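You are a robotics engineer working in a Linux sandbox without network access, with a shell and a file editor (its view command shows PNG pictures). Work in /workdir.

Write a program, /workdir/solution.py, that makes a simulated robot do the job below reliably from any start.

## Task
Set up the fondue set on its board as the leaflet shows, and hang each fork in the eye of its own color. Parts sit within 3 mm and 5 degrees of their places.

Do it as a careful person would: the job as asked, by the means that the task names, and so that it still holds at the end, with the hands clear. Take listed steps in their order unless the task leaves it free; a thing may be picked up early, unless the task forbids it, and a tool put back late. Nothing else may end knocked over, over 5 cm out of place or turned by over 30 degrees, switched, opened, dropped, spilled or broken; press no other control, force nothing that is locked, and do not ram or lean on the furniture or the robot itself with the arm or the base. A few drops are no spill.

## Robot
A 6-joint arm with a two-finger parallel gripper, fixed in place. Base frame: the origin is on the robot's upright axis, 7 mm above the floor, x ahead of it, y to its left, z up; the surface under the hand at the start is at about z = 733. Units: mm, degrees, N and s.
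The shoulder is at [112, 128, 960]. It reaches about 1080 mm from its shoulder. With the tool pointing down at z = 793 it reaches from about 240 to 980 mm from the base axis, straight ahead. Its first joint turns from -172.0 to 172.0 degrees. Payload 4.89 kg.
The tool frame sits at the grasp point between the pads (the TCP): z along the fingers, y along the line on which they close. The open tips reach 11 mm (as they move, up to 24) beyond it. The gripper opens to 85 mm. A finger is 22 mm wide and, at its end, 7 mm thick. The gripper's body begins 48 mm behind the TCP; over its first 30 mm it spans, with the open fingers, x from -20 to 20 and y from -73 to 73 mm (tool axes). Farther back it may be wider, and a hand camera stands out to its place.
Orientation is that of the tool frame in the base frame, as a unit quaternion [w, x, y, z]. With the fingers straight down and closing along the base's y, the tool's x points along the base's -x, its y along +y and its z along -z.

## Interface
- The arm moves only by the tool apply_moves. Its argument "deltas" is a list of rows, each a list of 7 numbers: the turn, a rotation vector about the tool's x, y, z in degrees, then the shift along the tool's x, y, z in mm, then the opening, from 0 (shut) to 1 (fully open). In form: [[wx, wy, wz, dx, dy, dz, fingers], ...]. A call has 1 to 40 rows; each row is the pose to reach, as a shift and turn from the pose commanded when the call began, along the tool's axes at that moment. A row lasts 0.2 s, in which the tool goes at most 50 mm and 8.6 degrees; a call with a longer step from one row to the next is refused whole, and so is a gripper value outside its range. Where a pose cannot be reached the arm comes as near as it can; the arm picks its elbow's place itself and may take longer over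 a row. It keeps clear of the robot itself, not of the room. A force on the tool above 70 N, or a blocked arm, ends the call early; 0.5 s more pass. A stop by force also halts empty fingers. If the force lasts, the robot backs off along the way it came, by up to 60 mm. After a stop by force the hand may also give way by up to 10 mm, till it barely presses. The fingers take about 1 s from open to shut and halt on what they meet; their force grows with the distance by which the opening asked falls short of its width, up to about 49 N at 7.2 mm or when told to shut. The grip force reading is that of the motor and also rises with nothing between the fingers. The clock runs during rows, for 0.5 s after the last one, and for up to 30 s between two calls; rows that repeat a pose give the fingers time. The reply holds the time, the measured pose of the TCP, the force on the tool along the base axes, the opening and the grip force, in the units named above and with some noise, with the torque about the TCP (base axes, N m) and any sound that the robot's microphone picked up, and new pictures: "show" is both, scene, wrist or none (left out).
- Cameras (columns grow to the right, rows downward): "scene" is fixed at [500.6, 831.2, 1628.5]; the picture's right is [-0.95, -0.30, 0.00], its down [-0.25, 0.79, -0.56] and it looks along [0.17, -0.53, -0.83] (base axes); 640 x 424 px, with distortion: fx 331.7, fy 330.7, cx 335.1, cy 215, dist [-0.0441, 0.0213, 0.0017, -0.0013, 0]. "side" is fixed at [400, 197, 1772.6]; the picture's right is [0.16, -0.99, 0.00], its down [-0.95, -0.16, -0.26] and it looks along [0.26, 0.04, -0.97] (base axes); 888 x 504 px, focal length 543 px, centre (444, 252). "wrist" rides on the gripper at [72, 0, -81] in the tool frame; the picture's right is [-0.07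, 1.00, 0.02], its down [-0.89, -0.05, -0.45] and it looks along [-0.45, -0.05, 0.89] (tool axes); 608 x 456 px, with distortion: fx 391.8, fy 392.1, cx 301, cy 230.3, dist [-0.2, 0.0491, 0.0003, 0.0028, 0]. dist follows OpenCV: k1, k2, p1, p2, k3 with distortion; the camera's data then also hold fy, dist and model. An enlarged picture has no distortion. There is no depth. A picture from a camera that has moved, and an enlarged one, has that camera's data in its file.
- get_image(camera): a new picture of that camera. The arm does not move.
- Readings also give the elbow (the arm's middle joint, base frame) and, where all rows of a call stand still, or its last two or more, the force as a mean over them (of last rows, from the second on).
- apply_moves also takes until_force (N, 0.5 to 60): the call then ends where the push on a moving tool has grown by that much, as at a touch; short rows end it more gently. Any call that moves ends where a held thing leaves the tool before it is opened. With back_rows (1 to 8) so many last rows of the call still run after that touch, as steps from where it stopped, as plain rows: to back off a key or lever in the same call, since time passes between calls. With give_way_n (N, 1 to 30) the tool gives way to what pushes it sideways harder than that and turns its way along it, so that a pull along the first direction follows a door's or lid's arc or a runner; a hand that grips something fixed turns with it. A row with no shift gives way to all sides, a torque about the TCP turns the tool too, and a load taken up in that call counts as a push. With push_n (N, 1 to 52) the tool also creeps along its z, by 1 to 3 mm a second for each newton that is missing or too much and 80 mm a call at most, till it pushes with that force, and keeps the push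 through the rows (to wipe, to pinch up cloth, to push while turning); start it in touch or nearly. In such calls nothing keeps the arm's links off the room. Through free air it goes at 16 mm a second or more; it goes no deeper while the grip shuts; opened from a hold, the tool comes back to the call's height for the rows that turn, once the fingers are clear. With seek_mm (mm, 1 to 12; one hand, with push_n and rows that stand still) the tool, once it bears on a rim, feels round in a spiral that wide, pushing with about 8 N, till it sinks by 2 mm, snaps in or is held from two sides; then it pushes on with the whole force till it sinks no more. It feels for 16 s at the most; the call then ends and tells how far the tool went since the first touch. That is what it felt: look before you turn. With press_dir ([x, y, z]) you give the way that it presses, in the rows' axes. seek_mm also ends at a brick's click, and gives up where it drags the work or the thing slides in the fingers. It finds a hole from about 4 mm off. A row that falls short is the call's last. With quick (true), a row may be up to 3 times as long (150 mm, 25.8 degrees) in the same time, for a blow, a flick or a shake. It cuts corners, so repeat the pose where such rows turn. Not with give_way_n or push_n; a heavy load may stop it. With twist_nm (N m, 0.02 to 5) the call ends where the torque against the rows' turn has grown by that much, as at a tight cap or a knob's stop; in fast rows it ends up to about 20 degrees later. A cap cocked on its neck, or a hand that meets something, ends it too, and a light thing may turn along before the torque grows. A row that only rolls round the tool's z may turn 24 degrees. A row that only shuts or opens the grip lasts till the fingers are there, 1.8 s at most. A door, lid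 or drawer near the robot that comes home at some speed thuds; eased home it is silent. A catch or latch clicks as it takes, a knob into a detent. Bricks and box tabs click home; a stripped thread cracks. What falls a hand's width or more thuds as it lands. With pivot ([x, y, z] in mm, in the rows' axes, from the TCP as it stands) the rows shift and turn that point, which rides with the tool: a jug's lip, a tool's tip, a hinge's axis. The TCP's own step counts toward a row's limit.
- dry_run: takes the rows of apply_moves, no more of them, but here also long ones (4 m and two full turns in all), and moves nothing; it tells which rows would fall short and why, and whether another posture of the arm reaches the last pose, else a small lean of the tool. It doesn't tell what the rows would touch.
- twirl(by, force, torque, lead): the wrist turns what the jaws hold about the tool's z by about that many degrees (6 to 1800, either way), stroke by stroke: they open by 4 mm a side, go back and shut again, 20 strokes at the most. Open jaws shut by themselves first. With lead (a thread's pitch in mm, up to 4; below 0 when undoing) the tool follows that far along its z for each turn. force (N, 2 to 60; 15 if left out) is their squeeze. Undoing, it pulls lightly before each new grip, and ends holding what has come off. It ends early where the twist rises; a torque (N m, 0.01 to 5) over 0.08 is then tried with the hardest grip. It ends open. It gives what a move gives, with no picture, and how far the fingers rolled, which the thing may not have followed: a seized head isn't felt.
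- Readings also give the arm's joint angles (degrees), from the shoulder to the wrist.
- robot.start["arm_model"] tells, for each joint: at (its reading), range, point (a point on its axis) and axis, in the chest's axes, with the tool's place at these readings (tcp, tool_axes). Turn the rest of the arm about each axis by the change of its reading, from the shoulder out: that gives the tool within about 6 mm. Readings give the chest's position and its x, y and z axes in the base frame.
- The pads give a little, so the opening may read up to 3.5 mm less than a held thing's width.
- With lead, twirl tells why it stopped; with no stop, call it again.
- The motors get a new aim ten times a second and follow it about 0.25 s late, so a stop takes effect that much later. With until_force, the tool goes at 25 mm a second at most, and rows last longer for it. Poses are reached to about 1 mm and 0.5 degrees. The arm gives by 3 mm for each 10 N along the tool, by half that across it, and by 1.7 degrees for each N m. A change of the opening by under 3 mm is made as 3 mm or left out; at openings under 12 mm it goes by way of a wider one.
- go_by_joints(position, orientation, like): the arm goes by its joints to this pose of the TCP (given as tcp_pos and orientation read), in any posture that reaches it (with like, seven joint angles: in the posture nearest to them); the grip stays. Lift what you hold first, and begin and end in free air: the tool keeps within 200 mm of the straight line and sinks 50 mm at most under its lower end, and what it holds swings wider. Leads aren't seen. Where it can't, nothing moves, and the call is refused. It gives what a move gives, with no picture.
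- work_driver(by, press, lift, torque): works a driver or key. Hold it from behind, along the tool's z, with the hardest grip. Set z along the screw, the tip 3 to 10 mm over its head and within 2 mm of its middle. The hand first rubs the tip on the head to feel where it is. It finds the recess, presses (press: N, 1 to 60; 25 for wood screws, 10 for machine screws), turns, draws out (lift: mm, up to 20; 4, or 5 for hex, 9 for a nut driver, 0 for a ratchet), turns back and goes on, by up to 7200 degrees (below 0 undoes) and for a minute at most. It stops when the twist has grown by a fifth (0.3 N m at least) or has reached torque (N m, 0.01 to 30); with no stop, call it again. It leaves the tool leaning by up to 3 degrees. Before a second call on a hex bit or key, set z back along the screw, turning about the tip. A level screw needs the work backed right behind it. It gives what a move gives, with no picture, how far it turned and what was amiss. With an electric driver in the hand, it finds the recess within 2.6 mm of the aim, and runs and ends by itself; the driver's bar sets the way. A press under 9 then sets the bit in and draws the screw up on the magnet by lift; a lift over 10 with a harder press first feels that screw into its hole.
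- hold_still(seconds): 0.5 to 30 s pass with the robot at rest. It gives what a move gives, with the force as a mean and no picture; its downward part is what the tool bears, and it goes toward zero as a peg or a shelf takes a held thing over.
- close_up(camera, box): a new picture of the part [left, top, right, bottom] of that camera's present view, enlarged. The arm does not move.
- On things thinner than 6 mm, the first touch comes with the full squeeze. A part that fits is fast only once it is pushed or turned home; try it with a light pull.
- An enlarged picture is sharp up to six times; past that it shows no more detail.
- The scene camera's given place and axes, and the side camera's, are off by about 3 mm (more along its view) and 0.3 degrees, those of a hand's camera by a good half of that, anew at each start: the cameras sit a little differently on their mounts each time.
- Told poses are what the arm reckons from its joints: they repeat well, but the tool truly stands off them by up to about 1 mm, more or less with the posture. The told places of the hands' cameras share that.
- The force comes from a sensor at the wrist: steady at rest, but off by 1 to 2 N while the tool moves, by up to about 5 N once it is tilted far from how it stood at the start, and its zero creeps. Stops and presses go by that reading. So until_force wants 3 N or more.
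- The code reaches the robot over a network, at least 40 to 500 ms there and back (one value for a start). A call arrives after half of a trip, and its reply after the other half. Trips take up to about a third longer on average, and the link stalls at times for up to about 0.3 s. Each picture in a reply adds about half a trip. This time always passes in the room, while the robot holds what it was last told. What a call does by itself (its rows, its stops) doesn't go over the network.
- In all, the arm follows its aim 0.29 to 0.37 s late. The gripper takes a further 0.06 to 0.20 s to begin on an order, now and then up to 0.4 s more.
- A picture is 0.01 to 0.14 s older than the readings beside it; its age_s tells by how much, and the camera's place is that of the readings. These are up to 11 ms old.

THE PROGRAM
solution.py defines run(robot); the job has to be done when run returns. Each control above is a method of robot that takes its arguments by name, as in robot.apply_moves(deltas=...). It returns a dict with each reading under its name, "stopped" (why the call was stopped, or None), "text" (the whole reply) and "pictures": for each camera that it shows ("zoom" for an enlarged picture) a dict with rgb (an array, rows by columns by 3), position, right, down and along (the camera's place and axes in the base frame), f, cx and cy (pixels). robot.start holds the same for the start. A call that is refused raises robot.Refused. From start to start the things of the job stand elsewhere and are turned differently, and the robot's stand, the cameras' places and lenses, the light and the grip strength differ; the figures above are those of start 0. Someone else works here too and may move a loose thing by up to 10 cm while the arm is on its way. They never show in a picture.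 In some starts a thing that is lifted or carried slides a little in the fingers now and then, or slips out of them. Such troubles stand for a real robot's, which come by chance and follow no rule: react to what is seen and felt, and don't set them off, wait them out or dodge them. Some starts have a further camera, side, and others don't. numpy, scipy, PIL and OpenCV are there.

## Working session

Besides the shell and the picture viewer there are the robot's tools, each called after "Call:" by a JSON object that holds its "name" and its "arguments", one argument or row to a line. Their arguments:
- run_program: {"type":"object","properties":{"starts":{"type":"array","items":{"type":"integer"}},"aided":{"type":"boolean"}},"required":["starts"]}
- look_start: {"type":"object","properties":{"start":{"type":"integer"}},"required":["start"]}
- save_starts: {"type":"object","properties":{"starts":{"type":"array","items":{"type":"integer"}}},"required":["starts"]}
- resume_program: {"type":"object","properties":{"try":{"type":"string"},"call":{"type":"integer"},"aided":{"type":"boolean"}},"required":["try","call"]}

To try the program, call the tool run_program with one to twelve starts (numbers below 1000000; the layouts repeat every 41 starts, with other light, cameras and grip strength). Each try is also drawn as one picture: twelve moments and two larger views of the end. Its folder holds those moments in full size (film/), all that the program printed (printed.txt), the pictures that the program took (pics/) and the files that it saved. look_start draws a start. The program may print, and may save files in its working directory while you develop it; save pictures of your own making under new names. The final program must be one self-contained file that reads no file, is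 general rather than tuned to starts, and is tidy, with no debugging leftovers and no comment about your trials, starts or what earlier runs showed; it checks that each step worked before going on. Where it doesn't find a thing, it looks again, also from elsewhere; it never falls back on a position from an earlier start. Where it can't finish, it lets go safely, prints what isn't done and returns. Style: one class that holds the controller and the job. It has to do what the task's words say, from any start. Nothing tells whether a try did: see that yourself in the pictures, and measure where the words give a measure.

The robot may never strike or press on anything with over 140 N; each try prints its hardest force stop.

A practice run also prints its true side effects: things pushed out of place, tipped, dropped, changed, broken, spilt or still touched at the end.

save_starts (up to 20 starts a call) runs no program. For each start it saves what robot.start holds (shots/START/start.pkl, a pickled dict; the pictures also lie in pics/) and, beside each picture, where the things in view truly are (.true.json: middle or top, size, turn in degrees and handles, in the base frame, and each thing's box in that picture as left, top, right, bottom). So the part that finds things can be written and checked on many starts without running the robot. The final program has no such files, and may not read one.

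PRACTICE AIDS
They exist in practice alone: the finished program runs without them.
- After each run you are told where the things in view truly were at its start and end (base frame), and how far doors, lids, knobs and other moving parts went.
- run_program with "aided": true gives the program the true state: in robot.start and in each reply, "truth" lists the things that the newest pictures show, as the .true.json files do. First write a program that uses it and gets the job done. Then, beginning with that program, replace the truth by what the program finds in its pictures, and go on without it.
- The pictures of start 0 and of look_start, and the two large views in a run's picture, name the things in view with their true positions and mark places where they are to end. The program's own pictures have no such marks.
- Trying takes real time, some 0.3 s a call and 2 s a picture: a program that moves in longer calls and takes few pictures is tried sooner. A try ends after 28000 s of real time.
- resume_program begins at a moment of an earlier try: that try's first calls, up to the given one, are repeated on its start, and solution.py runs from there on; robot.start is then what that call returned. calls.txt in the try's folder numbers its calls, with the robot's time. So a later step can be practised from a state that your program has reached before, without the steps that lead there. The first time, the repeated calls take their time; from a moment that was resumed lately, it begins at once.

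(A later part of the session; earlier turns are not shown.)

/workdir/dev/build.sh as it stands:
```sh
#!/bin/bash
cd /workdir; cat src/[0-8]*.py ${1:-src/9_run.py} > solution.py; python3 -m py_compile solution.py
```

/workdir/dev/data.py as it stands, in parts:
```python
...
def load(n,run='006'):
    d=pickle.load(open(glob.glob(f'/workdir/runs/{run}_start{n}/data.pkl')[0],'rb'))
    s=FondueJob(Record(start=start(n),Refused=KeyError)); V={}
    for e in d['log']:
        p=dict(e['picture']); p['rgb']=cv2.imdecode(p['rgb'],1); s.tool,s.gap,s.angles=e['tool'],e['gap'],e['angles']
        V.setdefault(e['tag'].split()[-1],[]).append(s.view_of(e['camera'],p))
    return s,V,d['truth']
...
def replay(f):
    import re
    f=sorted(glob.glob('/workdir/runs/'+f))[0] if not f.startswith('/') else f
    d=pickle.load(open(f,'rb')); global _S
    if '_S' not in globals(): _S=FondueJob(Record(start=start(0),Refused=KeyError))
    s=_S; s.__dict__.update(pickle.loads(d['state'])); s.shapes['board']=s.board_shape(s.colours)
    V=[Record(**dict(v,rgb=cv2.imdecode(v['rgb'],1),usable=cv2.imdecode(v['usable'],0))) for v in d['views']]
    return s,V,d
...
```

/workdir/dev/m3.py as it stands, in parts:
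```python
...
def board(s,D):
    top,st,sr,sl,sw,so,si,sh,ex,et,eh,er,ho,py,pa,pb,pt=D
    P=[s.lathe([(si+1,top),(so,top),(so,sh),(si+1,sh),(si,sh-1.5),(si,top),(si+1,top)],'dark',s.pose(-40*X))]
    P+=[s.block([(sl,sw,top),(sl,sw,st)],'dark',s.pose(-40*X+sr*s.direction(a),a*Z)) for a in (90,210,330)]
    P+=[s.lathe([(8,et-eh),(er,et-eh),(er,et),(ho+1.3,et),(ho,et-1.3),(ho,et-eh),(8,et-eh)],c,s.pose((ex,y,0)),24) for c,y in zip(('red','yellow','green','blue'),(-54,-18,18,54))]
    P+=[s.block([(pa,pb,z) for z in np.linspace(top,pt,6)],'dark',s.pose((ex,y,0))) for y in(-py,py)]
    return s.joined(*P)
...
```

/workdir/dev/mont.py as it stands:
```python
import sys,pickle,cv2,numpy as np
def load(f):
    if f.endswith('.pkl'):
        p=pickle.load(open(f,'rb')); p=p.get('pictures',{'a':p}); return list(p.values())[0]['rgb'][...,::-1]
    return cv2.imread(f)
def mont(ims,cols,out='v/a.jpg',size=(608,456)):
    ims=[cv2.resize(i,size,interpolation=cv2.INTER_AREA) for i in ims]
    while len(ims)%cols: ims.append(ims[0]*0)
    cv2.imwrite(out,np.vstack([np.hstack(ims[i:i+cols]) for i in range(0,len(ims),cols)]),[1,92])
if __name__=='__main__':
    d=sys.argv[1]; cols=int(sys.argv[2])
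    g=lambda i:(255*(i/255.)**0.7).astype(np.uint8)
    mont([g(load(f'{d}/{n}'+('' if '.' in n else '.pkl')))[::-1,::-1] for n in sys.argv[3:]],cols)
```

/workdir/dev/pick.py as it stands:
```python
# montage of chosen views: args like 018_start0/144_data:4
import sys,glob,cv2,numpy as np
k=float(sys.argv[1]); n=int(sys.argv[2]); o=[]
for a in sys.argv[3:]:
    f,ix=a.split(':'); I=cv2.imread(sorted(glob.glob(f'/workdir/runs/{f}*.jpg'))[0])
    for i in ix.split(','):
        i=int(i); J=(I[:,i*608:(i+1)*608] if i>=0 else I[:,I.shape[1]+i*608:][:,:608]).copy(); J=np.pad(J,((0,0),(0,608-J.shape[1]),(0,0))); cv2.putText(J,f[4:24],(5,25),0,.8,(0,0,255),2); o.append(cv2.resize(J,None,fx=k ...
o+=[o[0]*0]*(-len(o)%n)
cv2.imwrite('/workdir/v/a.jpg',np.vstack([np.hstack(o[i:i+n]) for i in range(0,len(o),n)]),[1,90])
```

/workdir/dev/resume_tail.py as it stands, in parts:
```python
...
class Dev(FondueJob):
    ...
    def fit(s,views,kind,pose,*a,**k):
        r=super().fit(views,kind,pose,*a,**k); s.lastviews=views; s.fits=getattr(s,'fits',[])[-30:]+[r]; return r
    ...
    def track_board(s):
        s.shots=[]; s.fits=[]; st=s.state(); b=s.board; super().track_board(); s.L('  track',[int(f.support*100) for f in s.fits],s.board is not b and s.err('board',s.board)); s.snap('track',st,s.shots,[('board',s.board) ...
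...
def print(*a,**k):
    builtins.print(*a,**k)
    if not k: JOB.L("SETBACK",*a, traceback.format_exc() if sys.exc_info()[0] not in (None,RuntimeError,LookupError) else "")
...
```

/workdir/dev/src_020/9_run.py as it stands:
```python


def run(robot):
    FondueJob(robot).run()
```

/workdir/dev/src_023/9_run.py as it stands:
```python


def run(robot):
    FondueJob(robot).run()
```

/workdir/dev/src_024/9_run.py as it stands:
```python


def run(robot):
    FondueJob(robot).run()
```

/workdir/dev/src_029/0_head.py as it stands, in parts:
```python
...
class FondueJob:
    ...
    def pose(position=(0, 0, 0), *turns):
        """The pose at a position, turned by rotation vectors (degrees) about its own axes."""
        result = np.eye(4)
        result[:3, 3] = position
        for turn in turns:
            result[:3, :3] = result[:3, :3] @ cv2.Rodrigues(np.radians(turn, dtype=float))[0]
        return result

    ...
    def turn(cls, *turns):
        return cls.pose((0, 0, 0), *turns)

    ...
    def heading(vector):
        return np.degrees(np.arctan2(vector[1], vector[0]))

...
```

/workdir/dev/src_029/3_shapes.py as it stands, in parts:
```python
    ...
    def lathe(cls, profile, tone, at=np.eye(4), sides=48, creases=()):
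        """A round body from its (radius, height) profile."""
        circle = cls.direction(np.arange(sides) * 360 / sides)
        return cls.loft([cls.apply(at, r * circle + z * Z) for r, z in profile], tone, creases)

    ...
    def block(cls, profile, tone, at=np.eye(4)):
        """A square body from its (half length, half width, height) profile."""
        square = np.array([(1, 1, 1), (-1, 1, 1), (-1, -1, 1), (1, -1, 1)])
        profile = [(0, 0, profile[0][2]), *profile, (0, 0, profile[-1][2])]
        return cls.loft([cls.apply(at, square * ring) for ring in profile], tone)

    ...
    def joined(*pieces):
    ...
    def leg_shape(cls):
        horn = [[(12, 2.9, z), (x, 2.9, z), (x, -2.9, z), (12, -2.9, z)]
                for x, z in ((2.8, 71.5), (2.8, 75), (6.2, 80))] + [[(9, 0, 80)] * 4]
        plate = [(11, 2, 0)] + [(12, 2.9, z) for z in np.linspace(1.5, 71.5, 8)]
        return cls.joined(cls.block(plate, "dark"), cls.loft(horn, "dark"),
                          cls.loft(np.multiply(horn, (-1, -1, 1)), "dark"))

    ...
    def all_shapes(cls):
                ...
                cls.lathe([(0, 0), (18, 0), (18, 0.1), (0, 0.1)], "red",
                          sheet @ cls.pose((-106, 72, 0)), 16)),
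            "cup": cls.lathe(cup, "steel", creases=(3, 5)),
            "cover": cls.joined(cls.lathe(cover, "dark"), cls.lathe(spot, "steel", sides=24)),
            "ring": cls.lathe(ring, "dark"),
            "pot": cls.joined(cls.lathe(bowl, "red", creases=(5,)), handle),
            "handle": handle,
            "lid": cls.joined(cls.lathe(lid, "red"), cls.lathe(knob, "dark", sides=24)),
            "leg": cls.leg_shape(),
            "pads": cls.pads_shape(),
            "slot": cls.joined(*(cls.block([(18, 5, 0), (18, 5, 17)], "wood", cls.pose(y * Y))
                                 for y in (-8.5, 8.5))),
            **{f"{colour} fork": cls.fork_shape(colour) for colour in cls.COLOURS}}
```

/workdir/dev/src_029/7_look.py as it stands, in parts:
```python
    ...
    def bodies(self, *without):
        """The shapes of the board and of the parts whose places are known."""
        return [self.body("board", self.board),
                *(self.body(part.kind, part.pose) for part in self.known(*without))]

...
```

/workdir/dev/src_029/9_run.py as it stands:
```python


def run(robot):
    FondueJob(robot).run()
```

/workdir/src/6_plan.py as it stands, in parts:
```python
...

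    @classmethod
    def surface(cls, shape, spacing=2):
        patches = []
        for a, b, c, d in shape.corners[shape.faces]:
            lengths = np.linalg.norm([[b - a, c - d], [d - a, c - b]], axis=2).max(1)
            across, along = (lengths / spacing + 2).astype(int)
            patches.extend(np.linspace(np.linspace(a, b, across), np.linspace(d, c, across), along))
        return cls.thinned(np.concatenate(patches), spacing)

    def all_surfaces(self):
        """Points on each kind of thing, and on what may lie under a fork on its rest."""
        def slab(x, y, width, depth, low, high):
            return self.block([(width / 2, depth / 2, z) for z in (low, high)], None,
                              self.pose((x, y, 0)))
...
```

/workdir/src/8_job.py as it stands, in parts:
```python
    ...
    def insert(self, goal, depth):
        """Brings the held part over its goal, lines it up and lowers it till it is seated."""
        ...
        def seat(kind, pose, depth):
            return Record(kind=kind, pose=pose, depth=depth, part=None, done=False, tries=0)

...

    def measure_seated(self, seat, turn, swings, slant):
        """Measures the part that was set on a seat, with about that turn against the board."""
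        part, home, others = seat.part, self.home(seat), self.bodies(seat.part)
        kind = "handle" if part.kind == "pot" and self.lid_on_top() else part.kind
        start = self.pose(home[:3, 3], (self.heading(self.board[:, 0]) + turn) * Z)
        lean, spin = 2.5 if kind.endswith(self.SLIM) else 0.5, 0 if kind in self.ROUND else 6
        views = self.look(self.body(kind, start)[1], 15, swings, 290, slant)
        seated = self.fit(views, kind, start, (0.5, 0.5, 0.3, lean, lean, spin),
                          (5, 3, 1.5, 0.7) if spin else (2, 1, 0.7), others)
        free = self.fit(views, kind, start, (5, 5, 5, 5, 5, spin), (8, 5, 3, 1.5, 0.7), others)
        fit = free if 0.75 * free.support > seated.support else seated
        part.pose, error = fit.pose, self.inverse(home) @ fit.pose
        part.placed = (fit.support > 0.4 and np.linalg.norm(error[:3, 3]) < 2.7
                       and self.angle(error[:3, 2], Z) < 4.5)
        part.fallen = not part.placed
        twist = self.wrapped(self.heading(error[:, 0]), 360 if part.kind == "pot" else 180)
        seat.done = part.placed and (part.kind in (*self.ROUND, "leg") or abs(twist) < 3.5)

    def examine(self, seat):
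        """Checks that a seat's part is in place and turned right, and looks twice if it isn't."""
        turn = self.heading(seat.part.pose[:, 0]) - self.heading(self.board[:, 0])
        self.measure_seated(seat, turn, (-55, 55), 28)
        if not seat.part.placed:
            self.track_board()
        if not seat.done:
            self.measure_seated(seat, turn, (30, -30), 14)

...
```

```bash
cd /workdir && export OMP_NUM_THREADS=1 OPENBLAS_NUM_THREADS=1 && cp -r src dev/src_035 && dev/build.sh dev/off_tail.py && python3 dev/pick.py 1 2 035_start13/176_exam:0,1 035_start13/201_exam:0,1 && df -h /workdir | tail -1
```

```text
/dev/vda        252G   12G   70G  14% /
```

View /workdir/v/a.jpg

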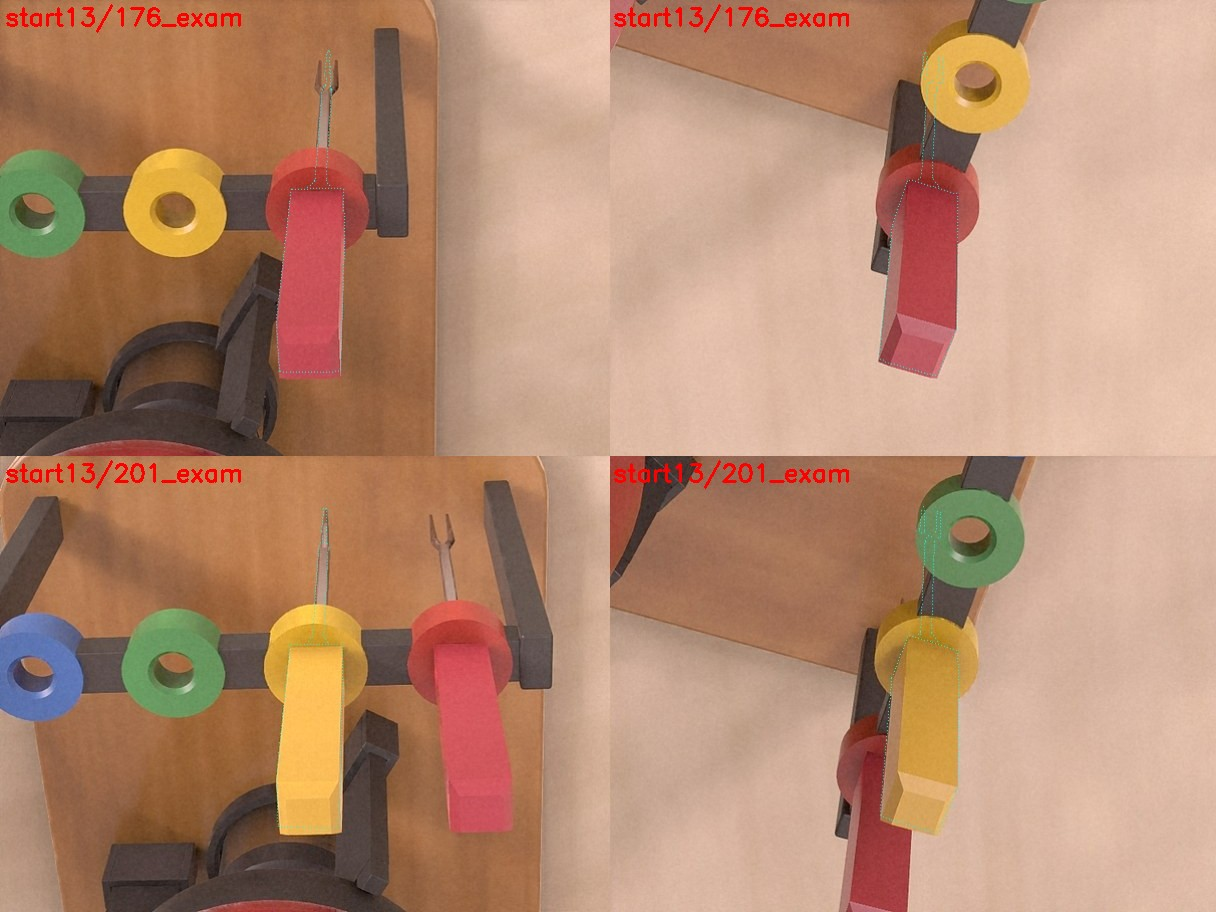

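```bash
cd /workdir && export OMP_NUM_THREADS=1 OPENBLAS_NUM_THREADS=1 && cat > dev/t22.py <<'EOF'
from data import *
import sys
def tines(s):
    tine=[(0,-93),(0.5,-93),(0.8,-76),(0,-76)]
    s.shapes['tines']=s.joined(*(s.lathe(tine,'steel',s.pose(x*X),6) for x in(-2.6,2.6)))
for pat in sys.argv[1:]:
  for f in sorted(glob.glob('/workdir/runs/'+pat)):
    s,V,d=replay(f); tines(s)
    if 'exam' in f:
        part=s.parts[d['index']]; others=s.bodies(part); P=part.pose
        P=s.fit(V[:2],part.kind,P,(.5,.5,.3,2.5,2.5,6),(5,3,1.5,.7),others).pose; V=V[:2]
    else:
        part=s.held; others=s.bodies(part); P=s.tool@s.grip
        P=s.fit(V,part.kind,P,(.5,.5,.5,1,1,1),(3,1.5,.7),others).pose
    r=[]
    for a in(0,90):
        w=s.fit(V,part.kind,P@s.turn(a*Z),(.3,.3,.3,1,1,1),(1.5,.7),others)
        t=s.fit(V,'tines',w.pose,np.full(6,.01),(.7,),others)
        r.append('%d t%3d %s'%(w.support*100,t.support*100,np.round(t.seen)))
    print(f[14:50],' | '.join(r))
EOF
python3 dev/t22.py '035_start13/*exam*fork.pkl' '035_start13/*held*fork.pkl' '024_start1*/*exam*fork.pkl' '024_start1*/*held*fork.pkl'; python3 dev/pick.py 1 3 035_start13/151_find:0,1,2 035_start13/164_held:0,1,2
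```

```text
035_start13/176_exam_red_fork.pkl 75 t 12 [30.  0.] | 84 t 97 [35.  0.]
035_start13/201_exam_yellow_fork.pkl 76 t 89 [30.  0.] | 67 t 14 [34.  0.]
035_start13/229_exam_green_fork.pkl 65 t 79 [27.  0.] | 58 t 25 [35.  0.]
035_start13/258_exam_blue_fork.pkl 56 t 65 [27.  0.] | 47 t 14 [35.  0.]
035_start13/262_exam_blue_fork.pkl 55 t 59 [27.  0.] | 50 t 24 [35.  0.]
035_start13/266_exam_green_fork.pkl 61 t 83 [30.  0.] | 51 t 22 [35.  0.]
035_start13/270_exam_yellow_fork.pkl 71 t 88 [31.  0.] | 62 t 13 [35.  0.]
035_start13/274_exam_red_fork.pkl 80 t 22 [30.  0.] | 85 t 98 [35.  0.]
035_start13/164_held_red_fork.pkl 72 t 17 [62. 23.  0.] | 81 t 81 [60. 43.  0.]
035_start13/192_held_yellow_fork.pkl 78 t 60 [17. 34.  0.] | 81 t 48 [17. 55.  0.]
035_start13/220_held_green_fork.pkl 69 t 62 [16. 35.  1.] | 61 t 40 [16. 54.  0.]
035_start13/247_held_blue_fork.pkl 67 t 82 [21. 35. 14.] | 63 t 41 [21. 42. 18.]
024_start11/321_exam_blue_fork.pkl 72 t 84 [33. 33.] | 70 t 51 [33. 34.]
024_start11/350_exam_green_fork.pkl 76 t 89 [34. 33.] | 68 t 57 [34. 34.]
024_start11/381_exam_yellow_fork.pkl 85 t 94 [34. 33.] | 80 t 54 [34. 34.]
024_start11/409_exam_red_fork.pkl 87 t 88 [34. 33.] | 79 t 49 [34. 34.]
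024_start11/413_exam_red_fork.pkl 88 t 89 [34. 33.] | 82 t 53 [34. 34.]
024_start11/417_exam_yellow_fork.pkl 82 t 92 [34. 34.] | 76 t 50 [34. 34.]
024_start11/421_exam_green_fork.pkl 73 t 90 [34. 32.] | 70 t 52 [34. 34.]
024_start11/425_exam_blue_fork.pkl 88 t 88 [34. 33.] | 78 t 51 [34. 34.]
024_start11/309_held_blue_fork.pkl 71 t 87 [34. 51.  0.] | 66 t 51 [33. 50.  0.]
024_start11/340_held_green_fork.pkl 71 t 77 [68. 52.  0.] | 62 t 46 [65. 51.  0.]
024_start11/369_held_yellow_fork.pkl 85 t 82 [68. 52.  0.] | 74 t 31 [66. 51.  0.]
024_start11/400_held_red_fork.pkl 79 t 75 [35. 54.  0.] | 76 t 46 [33. 51.  0.]
```

View /workdir/v/a.jpg

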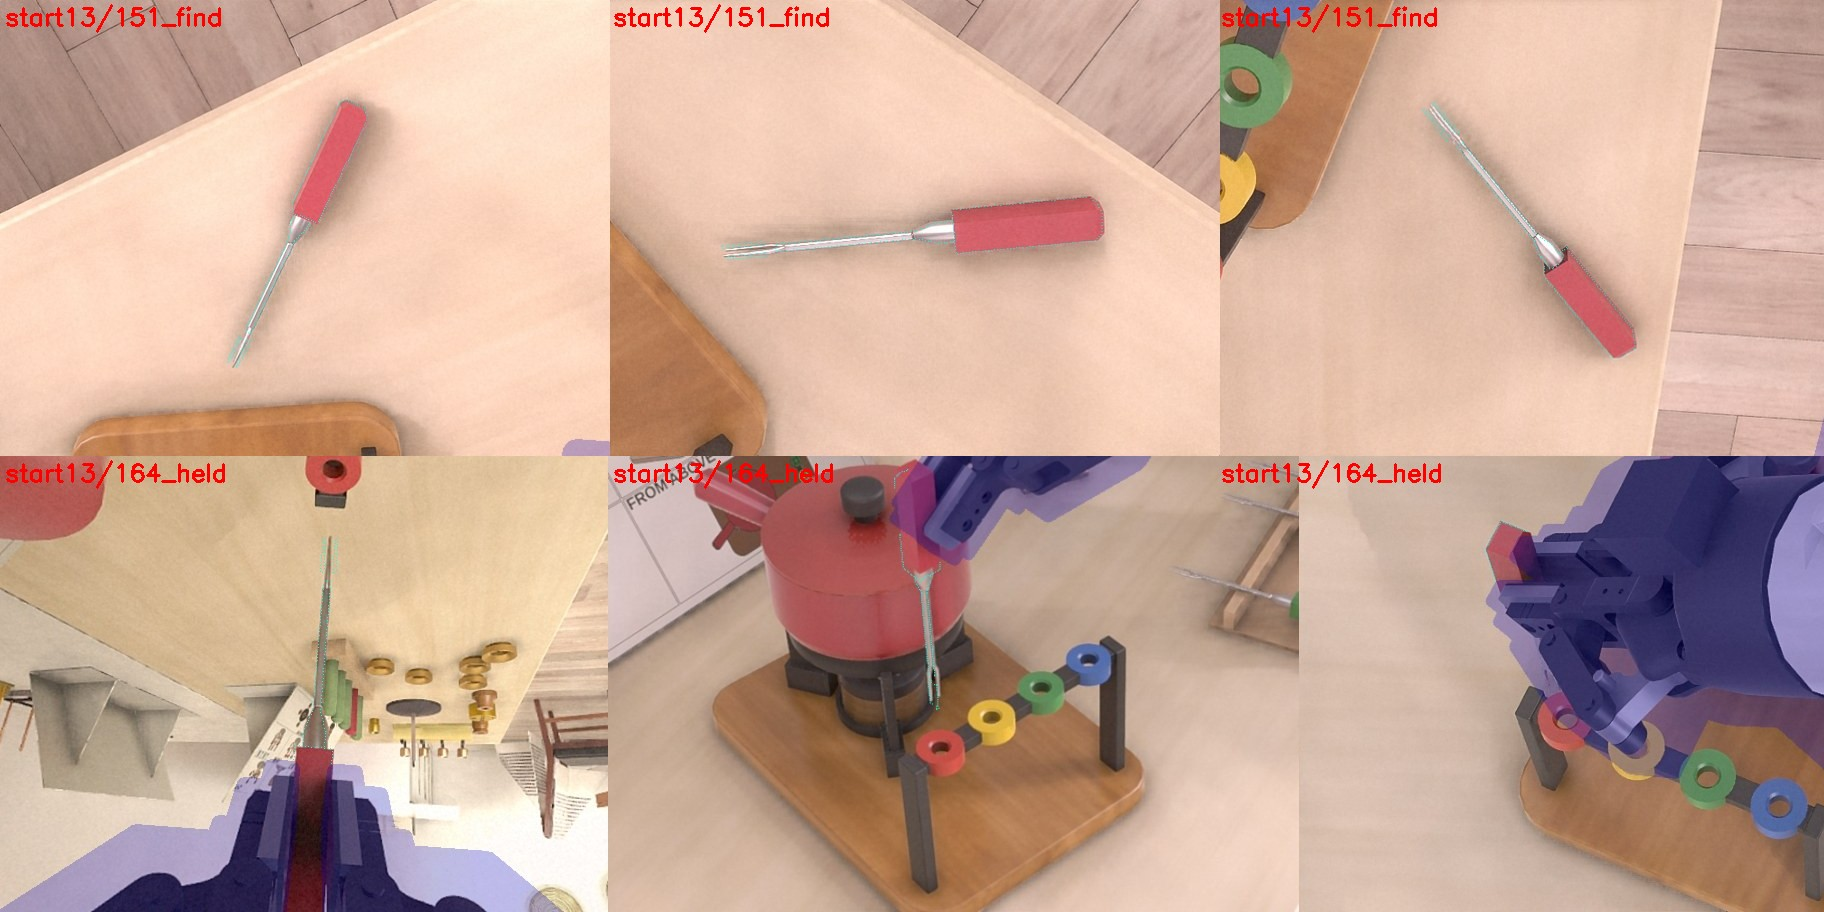

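```bash
cd /workdir && export OMP_NUM_THREADS=1 OPENBLAS_NUM_THREADS=1 && cat > dev/t23.py <<'EOF'
from data import *
import sys
R=[]
for pat in sys.argv[1:]:
  for f in sorted(glob.glob('/workdir/runs/'+pat)):
    try: s,V,d=replay(f)
    except Exception as e: continue
    tine=[(0,-93),(0.5,-93),(0.8,-76),(0,-76)]
    s.shapes['tines']=s.joined(*(s.lathe(tine,'steel',s.pose(x*X),6) for x in(-2.6,2.6)))
    part=s.parts[d['index']]; others=s.bodies(part); P=part.pose; V=V[:2]
    if len(V)<2: continue
    P=s.fit(V,part.kind,P,(.5,.5,.3,2.5,2.5,6),(5,3,1.5,.7),others).pose
    t=[s.fit(V,'tines',P@s.turn(a*Z),(.2,.2,0,0,0,0),(.7,.7),others) for a in(0,90)]
    R.append((t[1].support-t[0].support,t[0].support,t[1].support,f[14:55],np.round(t[0].seen)))
R.sort(key=lambda r:-r[0]); print(len(R))
for r in R[:16]: print('%.2f %.2f %.2f'%r[:3],*r[3:])
print(np.percentile([r[0] for r in R],[5,25,50,75,95]))
EOF
python3 dev/t23.py '02[3489]_start*/*exam*fork.pkl' '03*/*exam*fork.pkl'
```

```text
246
0.82 0.14 0.96 035_start13/176_exam_red_fork.pkl [30.  0.]
0.16 0.26 0.42 035_start13/274_exam_red_fork.pkl [30.  0.]
-0.07 0.44 0.36 023_start14/362_exam_red_fork.pkl [27. 35.]
-0.08 0.75 0.67 023_start33/415_exam_blue_fork.pkl [34. 17.]
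-0.12 0.59 0.47 029_start36/465_exam_red_fork.pkl [28. 34.]
-0.13 0.52 0.39 023_start12/378_exam_red_fork.pkl [32.  0.]
-0.14 0.56 0.42 023_start12/315_exam_green_fork.pkl [31.  0.]
-0.14 0.58 0.43 023_start12/382_exam_red_fork.pkl [32.  0.]
-0.15 0.57 0.42 023_start12/394_exam_green_fork.pkl [32.  0.]
-0.16 0.72 0.57 023_start33/306_exam_blue_fork.pkl [34. 17.]
-0.16 0.64 0.48 024_start39/320_exam_blue_fork.pkl [27. 34.]
-0.17 0.66 0.49 023_start12/347_exam_yellow_fork.pkl [24. 17.]
-0.18 0.67 0.49 024_start2/462_exam_blue_fork.pkl [34. 26.]
-0.20 0.66 0.46 023_start14/333_exam_yellow_fork.pkl [28. 35.]
-0.22 0.67 0.44 023_start14/274_exam_blue_fork.pkl [28. 35.]
-0.23 0.73 0.50 023_start14/374_exam_blue_fork.pkl [28. 35.]
[-0.72 -0.58 -0.46 -0.35 -0.18]
```

```bash
cd /workdir && export OMP_NUM_THREADS=1 OPENBLAS_NUM_THREADS=1 && python3 - <<'EOF'
import sys; sys.path.insert(0,'dev'); from ed import *
sub('3','''    @classmethod
    def fork_shape(cls, colour):
        """A fork with its handle up; the origin is at the handle's shoulder."""
        shaft = [(0, -71), (1.45, -71), (1.45, -15), (4, -7), (4, 0), (0, 0)]
        tine = [(0, -93), (0.5, -93), (0.8, -76), (0, -76)]
        return cls.joined(
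            cls.block([(6.5, 6.5, 0), (6.5, 6.5, 27), (6.5, 6.5, 54), (4.5, 4.5, 57)], colour),
            cls.lathe(shaft, "steel", sides=12),
            *(cls.lathe(tine, "steel", cls.pose(x * X), 6) for x in (-2.6, 2.6)))
''','''    @classmethod
    def tines_shape(cls):
        tine = [(0, -93), (0.5, -93), (0.8, -76), (0, -76)]
        return cls.joined(*(cls.lathe(tine, "steel", cls.pose(x * X), 6) for x in (-2.6, 2.6)))

    @classmethod
    def fork_shape(cls, colour):
        """A fork with its handle up; the origin is at the handle's shoulder."""
        shaft = [(0, -71), (1.45, -71), (1.45, -15), (4, -7), (4, 0), (0, 0)]
        return cls.joined(
            cls.block([(6.5, 6.5, 0), (6.5, 6.5, 27), (6.5, 6.5, 54), (4.5, 4.5, 57)], colour),
            cls.lathe(shaft, "steel", sides=12), cls.tines_shape())
''')
sub('3','''            "leg": cls.leg_shape(),
''','''            "leg": cls.leg_shape(),
            "tines": cls.tines_shape(),
''')
sub('8','''    def measure_seated(self, seat, turn, swings, slant):
''','''    def crosswise(self, views, pose, others):
        """Whether a fork's tines show it a quarter turn off a pose; its square handle doesn't."""
        right, turned = (self.fit(views, "tines", pose @ self.turn(turn * Z),
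                                  (0.2, 0.2, 0, 0, 0, 0), (0.7, 0.7), others) for turn in (0, 90))
        return turned.support > right.support + 0.12

    def turn_on_board(self, part):
        return self.heading(part.pose[:, 0]) - self.heading(self.board[:, 0])

    def measure_seated(self, seat, turn, swings, slant):
''')
sub('8','''        fit = free if 0.75 * free.support > seated.support else seated
''','''        fit = free if 0.75 * free.support > seated.support else seated
        if kind.endswith("fork") and self.crosswise(views, fit.pose, others):
            fit.pose = fit.pose @ self.turn(90 * Z)
''')
sub('8','''        turn = self.heading(seat.part.pose[:, 0]) - self.heading(self.board[:, 0])
        self.measure_seated(seat, turn, (-55, 55), 28)
        if not seat.part.placed:
            self.track_board()
''','''        turn = self.turn_on_board(seat.part)
        self.measure_seated(seat, turn, (-55, 55), 28)
        if seat.part.placed:
            turn = self.turn_on_board(seat.part)
        else:
            self.track_board()
''')
EOF
cat dev/resume_extra.py dev/resume.txt; sed -n 170,178p runs/035_start13/calls.txt | cut -c1-150; head -5 runs/035_start13/calls.txt | cut -c1-150; wc -l runs/035_start13/calls.txt; grep -n "#1[67][0-9]" runs/035_start13/log.txt
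```

```text
def run(robot):
    global JOB
    S=[(pickle.loads(pickle.load(open('/workdir/runs/'+f.strip(),'rb'))['state']),f.split('/')[0].split('start')[1]) for f in open('/workdir/dev/resume.txt')]
    state,n=min(S,key=lambda d:np.linalg.norm(d[0]['tool'][:3,3]-robot.start['tcp_pos']))
    spy=Spy(robot); spy.start=pickle.load(open(f'/workdir/shots/{n}/start.pkl','rb'))
    s=JOB=Dev(spy); s.__dict__.update(state); s.note(robot.start); s.aim=s.tool.copy()
    Dev.prepare=lambda s:None
    try: s.run()
    finally: s.L('end')
029_start13/462_find_red_fork.pkl
029_start17/419_find_yellow_fork.pkl
170 362.5 s apply_moves
171 365.0 s apply_moves
172 366.9 s apply_moves
173 368.5 s apply_moves
174 372.3 s apply_moves
175 372.3 s close_up
176 372.4 s close_up
177 372.5 s close_up
178 374.5 s apply_moves
1 0.3 s get_image
2 5.3 s apply_moves
3 5.3 s close_up
4 10.7 s apply_moves
5 10.8 s close_up
739 runs/035_start13/calls.txt
47:#164 t1486 c323   held slid 1.2 [62, 75, 62, 63, 63, 63] prior err[ 1.2 -0.8 -0.5] tilt 0.2/0 yaw 162/72 post err[ 1.4 -0.9  0. ] tilt 0.6/0 yaw 161/72
48:    #170 stop stopped in row 2: the force on the tool  [-2.1, -1.5, 4.3] gap 12.8 tcp [754.8, 404.6, 876.4]
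49:#170 t1501 c323   lower short 0.4 xy [ 0.3 -0.2] F [-2.1 -1.5  4.3]
50:#176 t1516 c323   examine red fork True True [65, 64] off [-0.  -0.4  0. ] err[ 1.2 -0.5 -0.6] tilt 0.4/0 yaw 162/72
```

```bash
cd /workdir && echo "035_start13/180_find_yellow_fork.pkl" > dev/resume.txt && sed -n 628,636p runs/035_start13/calls.txt && cat dev/log_tail.py dev/resume_extra.py | sed 's/Dev.prepare=lambda s:None/Dev.prepare=lambda s:s.examine([t for t in s.seats if t.done][-1])/' > dev/resume2_tail.py && dev/build.sh dev/resume2_tail.py && tail -5 solution.py
```

```text
628 1504.7 s apply_moves
629 1511.1 s apply_moves
630 1511.2 s close_up
631 1516.0 s apply_moves
632 1516.1 s close_up
633 1521.0 s apply_moves
634 1521.1 s close_up
635 1524.7 s apply_moves
636 1524.7 s close_up
    spy=Spy(robot); spy.start=pickle.load(open(f'/workdir/shots/{n}/start.pkl','rb'))
    s=JOB=Dev(spy); s.__dict__.update(state); s.note(robot.start); s.aim=s.tool.copy()
    Dev.prepare=lambda s:s.examine([t for t in s.seats if t.done][-1])
    try: s.run()
    finally: s.L('end')
```

Call:
{"name": "resume_program", "arguments": {
  "try": "035_start13",
  "call": 632,
  "aided": true
}}

```text
start 13: the program ran to its end; ended at 1980 s after 199 calls; force stops 0; side effects: none; picture: runs/036_start13/film.png
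truly, at the start (base frame, mm): fondue board middle [831.0, 347.0, 787.0], turned 162.0 degrees; burner cup middle [637.0, 214.0, 744.0], turned -141.0 degrees; burner cover middle [627.0, 340.0, 739.0], turned 176.0 degrees; stand leg middle [925.0, 52.0, 775.0], turned 58.0 degrees; stand leg middle [957.0, 30.0, 775.0], turned 56.0 degrees; stand leg middle [989.0, 9.0, 775.0], turned 56.0 degrees; stand ring middle [881.0, 145.0, 739.0], turned 142.0 degrees; fondue pot middle [900.0, 522.0, 761.0], turned 0.0 degrees; pot lid middle [695.0, 576.0, 750.0], turned 171.0 degrees; green fondue fork middle [703.0, 125.0, 752.0], turned -85.0 degrees; red fondue fork middle [707.0, 78.0, 752.0], turned -75.0 degrees; blue fondue fork middle [711.0, 32.0, 752.0], turned -85.0 degrees; yellow fondue fork middle [714.0, -15.0, 752.0], turned -85.0 degrees
truly, at the end (base frame, mm): fondue board middle [834.0, 346.0, 787.0], turned 161.0 degrees; burner cup middle [871.0, 334.0, 760.0], turned -65.0 degrees; burner cover middle [871.0, 334.0, 775.0], turned 126.0 degrees; stand leg middle [855.0, 286.0, 785.0], turned 72.0 degrees; stand leg middle [921.0, 344.0, 785.0], turned 12.0 degrees; stand leg middle [838.0, 371.0, 785.0], turned 132.0 degrees; stand ring middle [871.0, 333.0, 824.0], turned 82.0 degrees; fondue pot middle [903.0, 333.0, 856.0], turned -179.0 degrees; pot lid middle [871.0, 332.0, 897.0], turned 155.0 degrees; green fondue fork middle [738.0, 359.0, 827.0], turned 162.0 degrees; red fondue fork middle [761.0, 425.0, 827.0], turned 162.0 degrees; blue fondue fork middle [728.0, 326.0, 827.0], turned 161.0 degrees; yellow fondue fork middle [750.0, 393.0, 827.0], turned 162.0 degrees; fork rest middle [691.0, 54.0, 741.0], turned -85.0 degrees
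green fork: it has slipped out of the fingers
The fondue set is set up.
```

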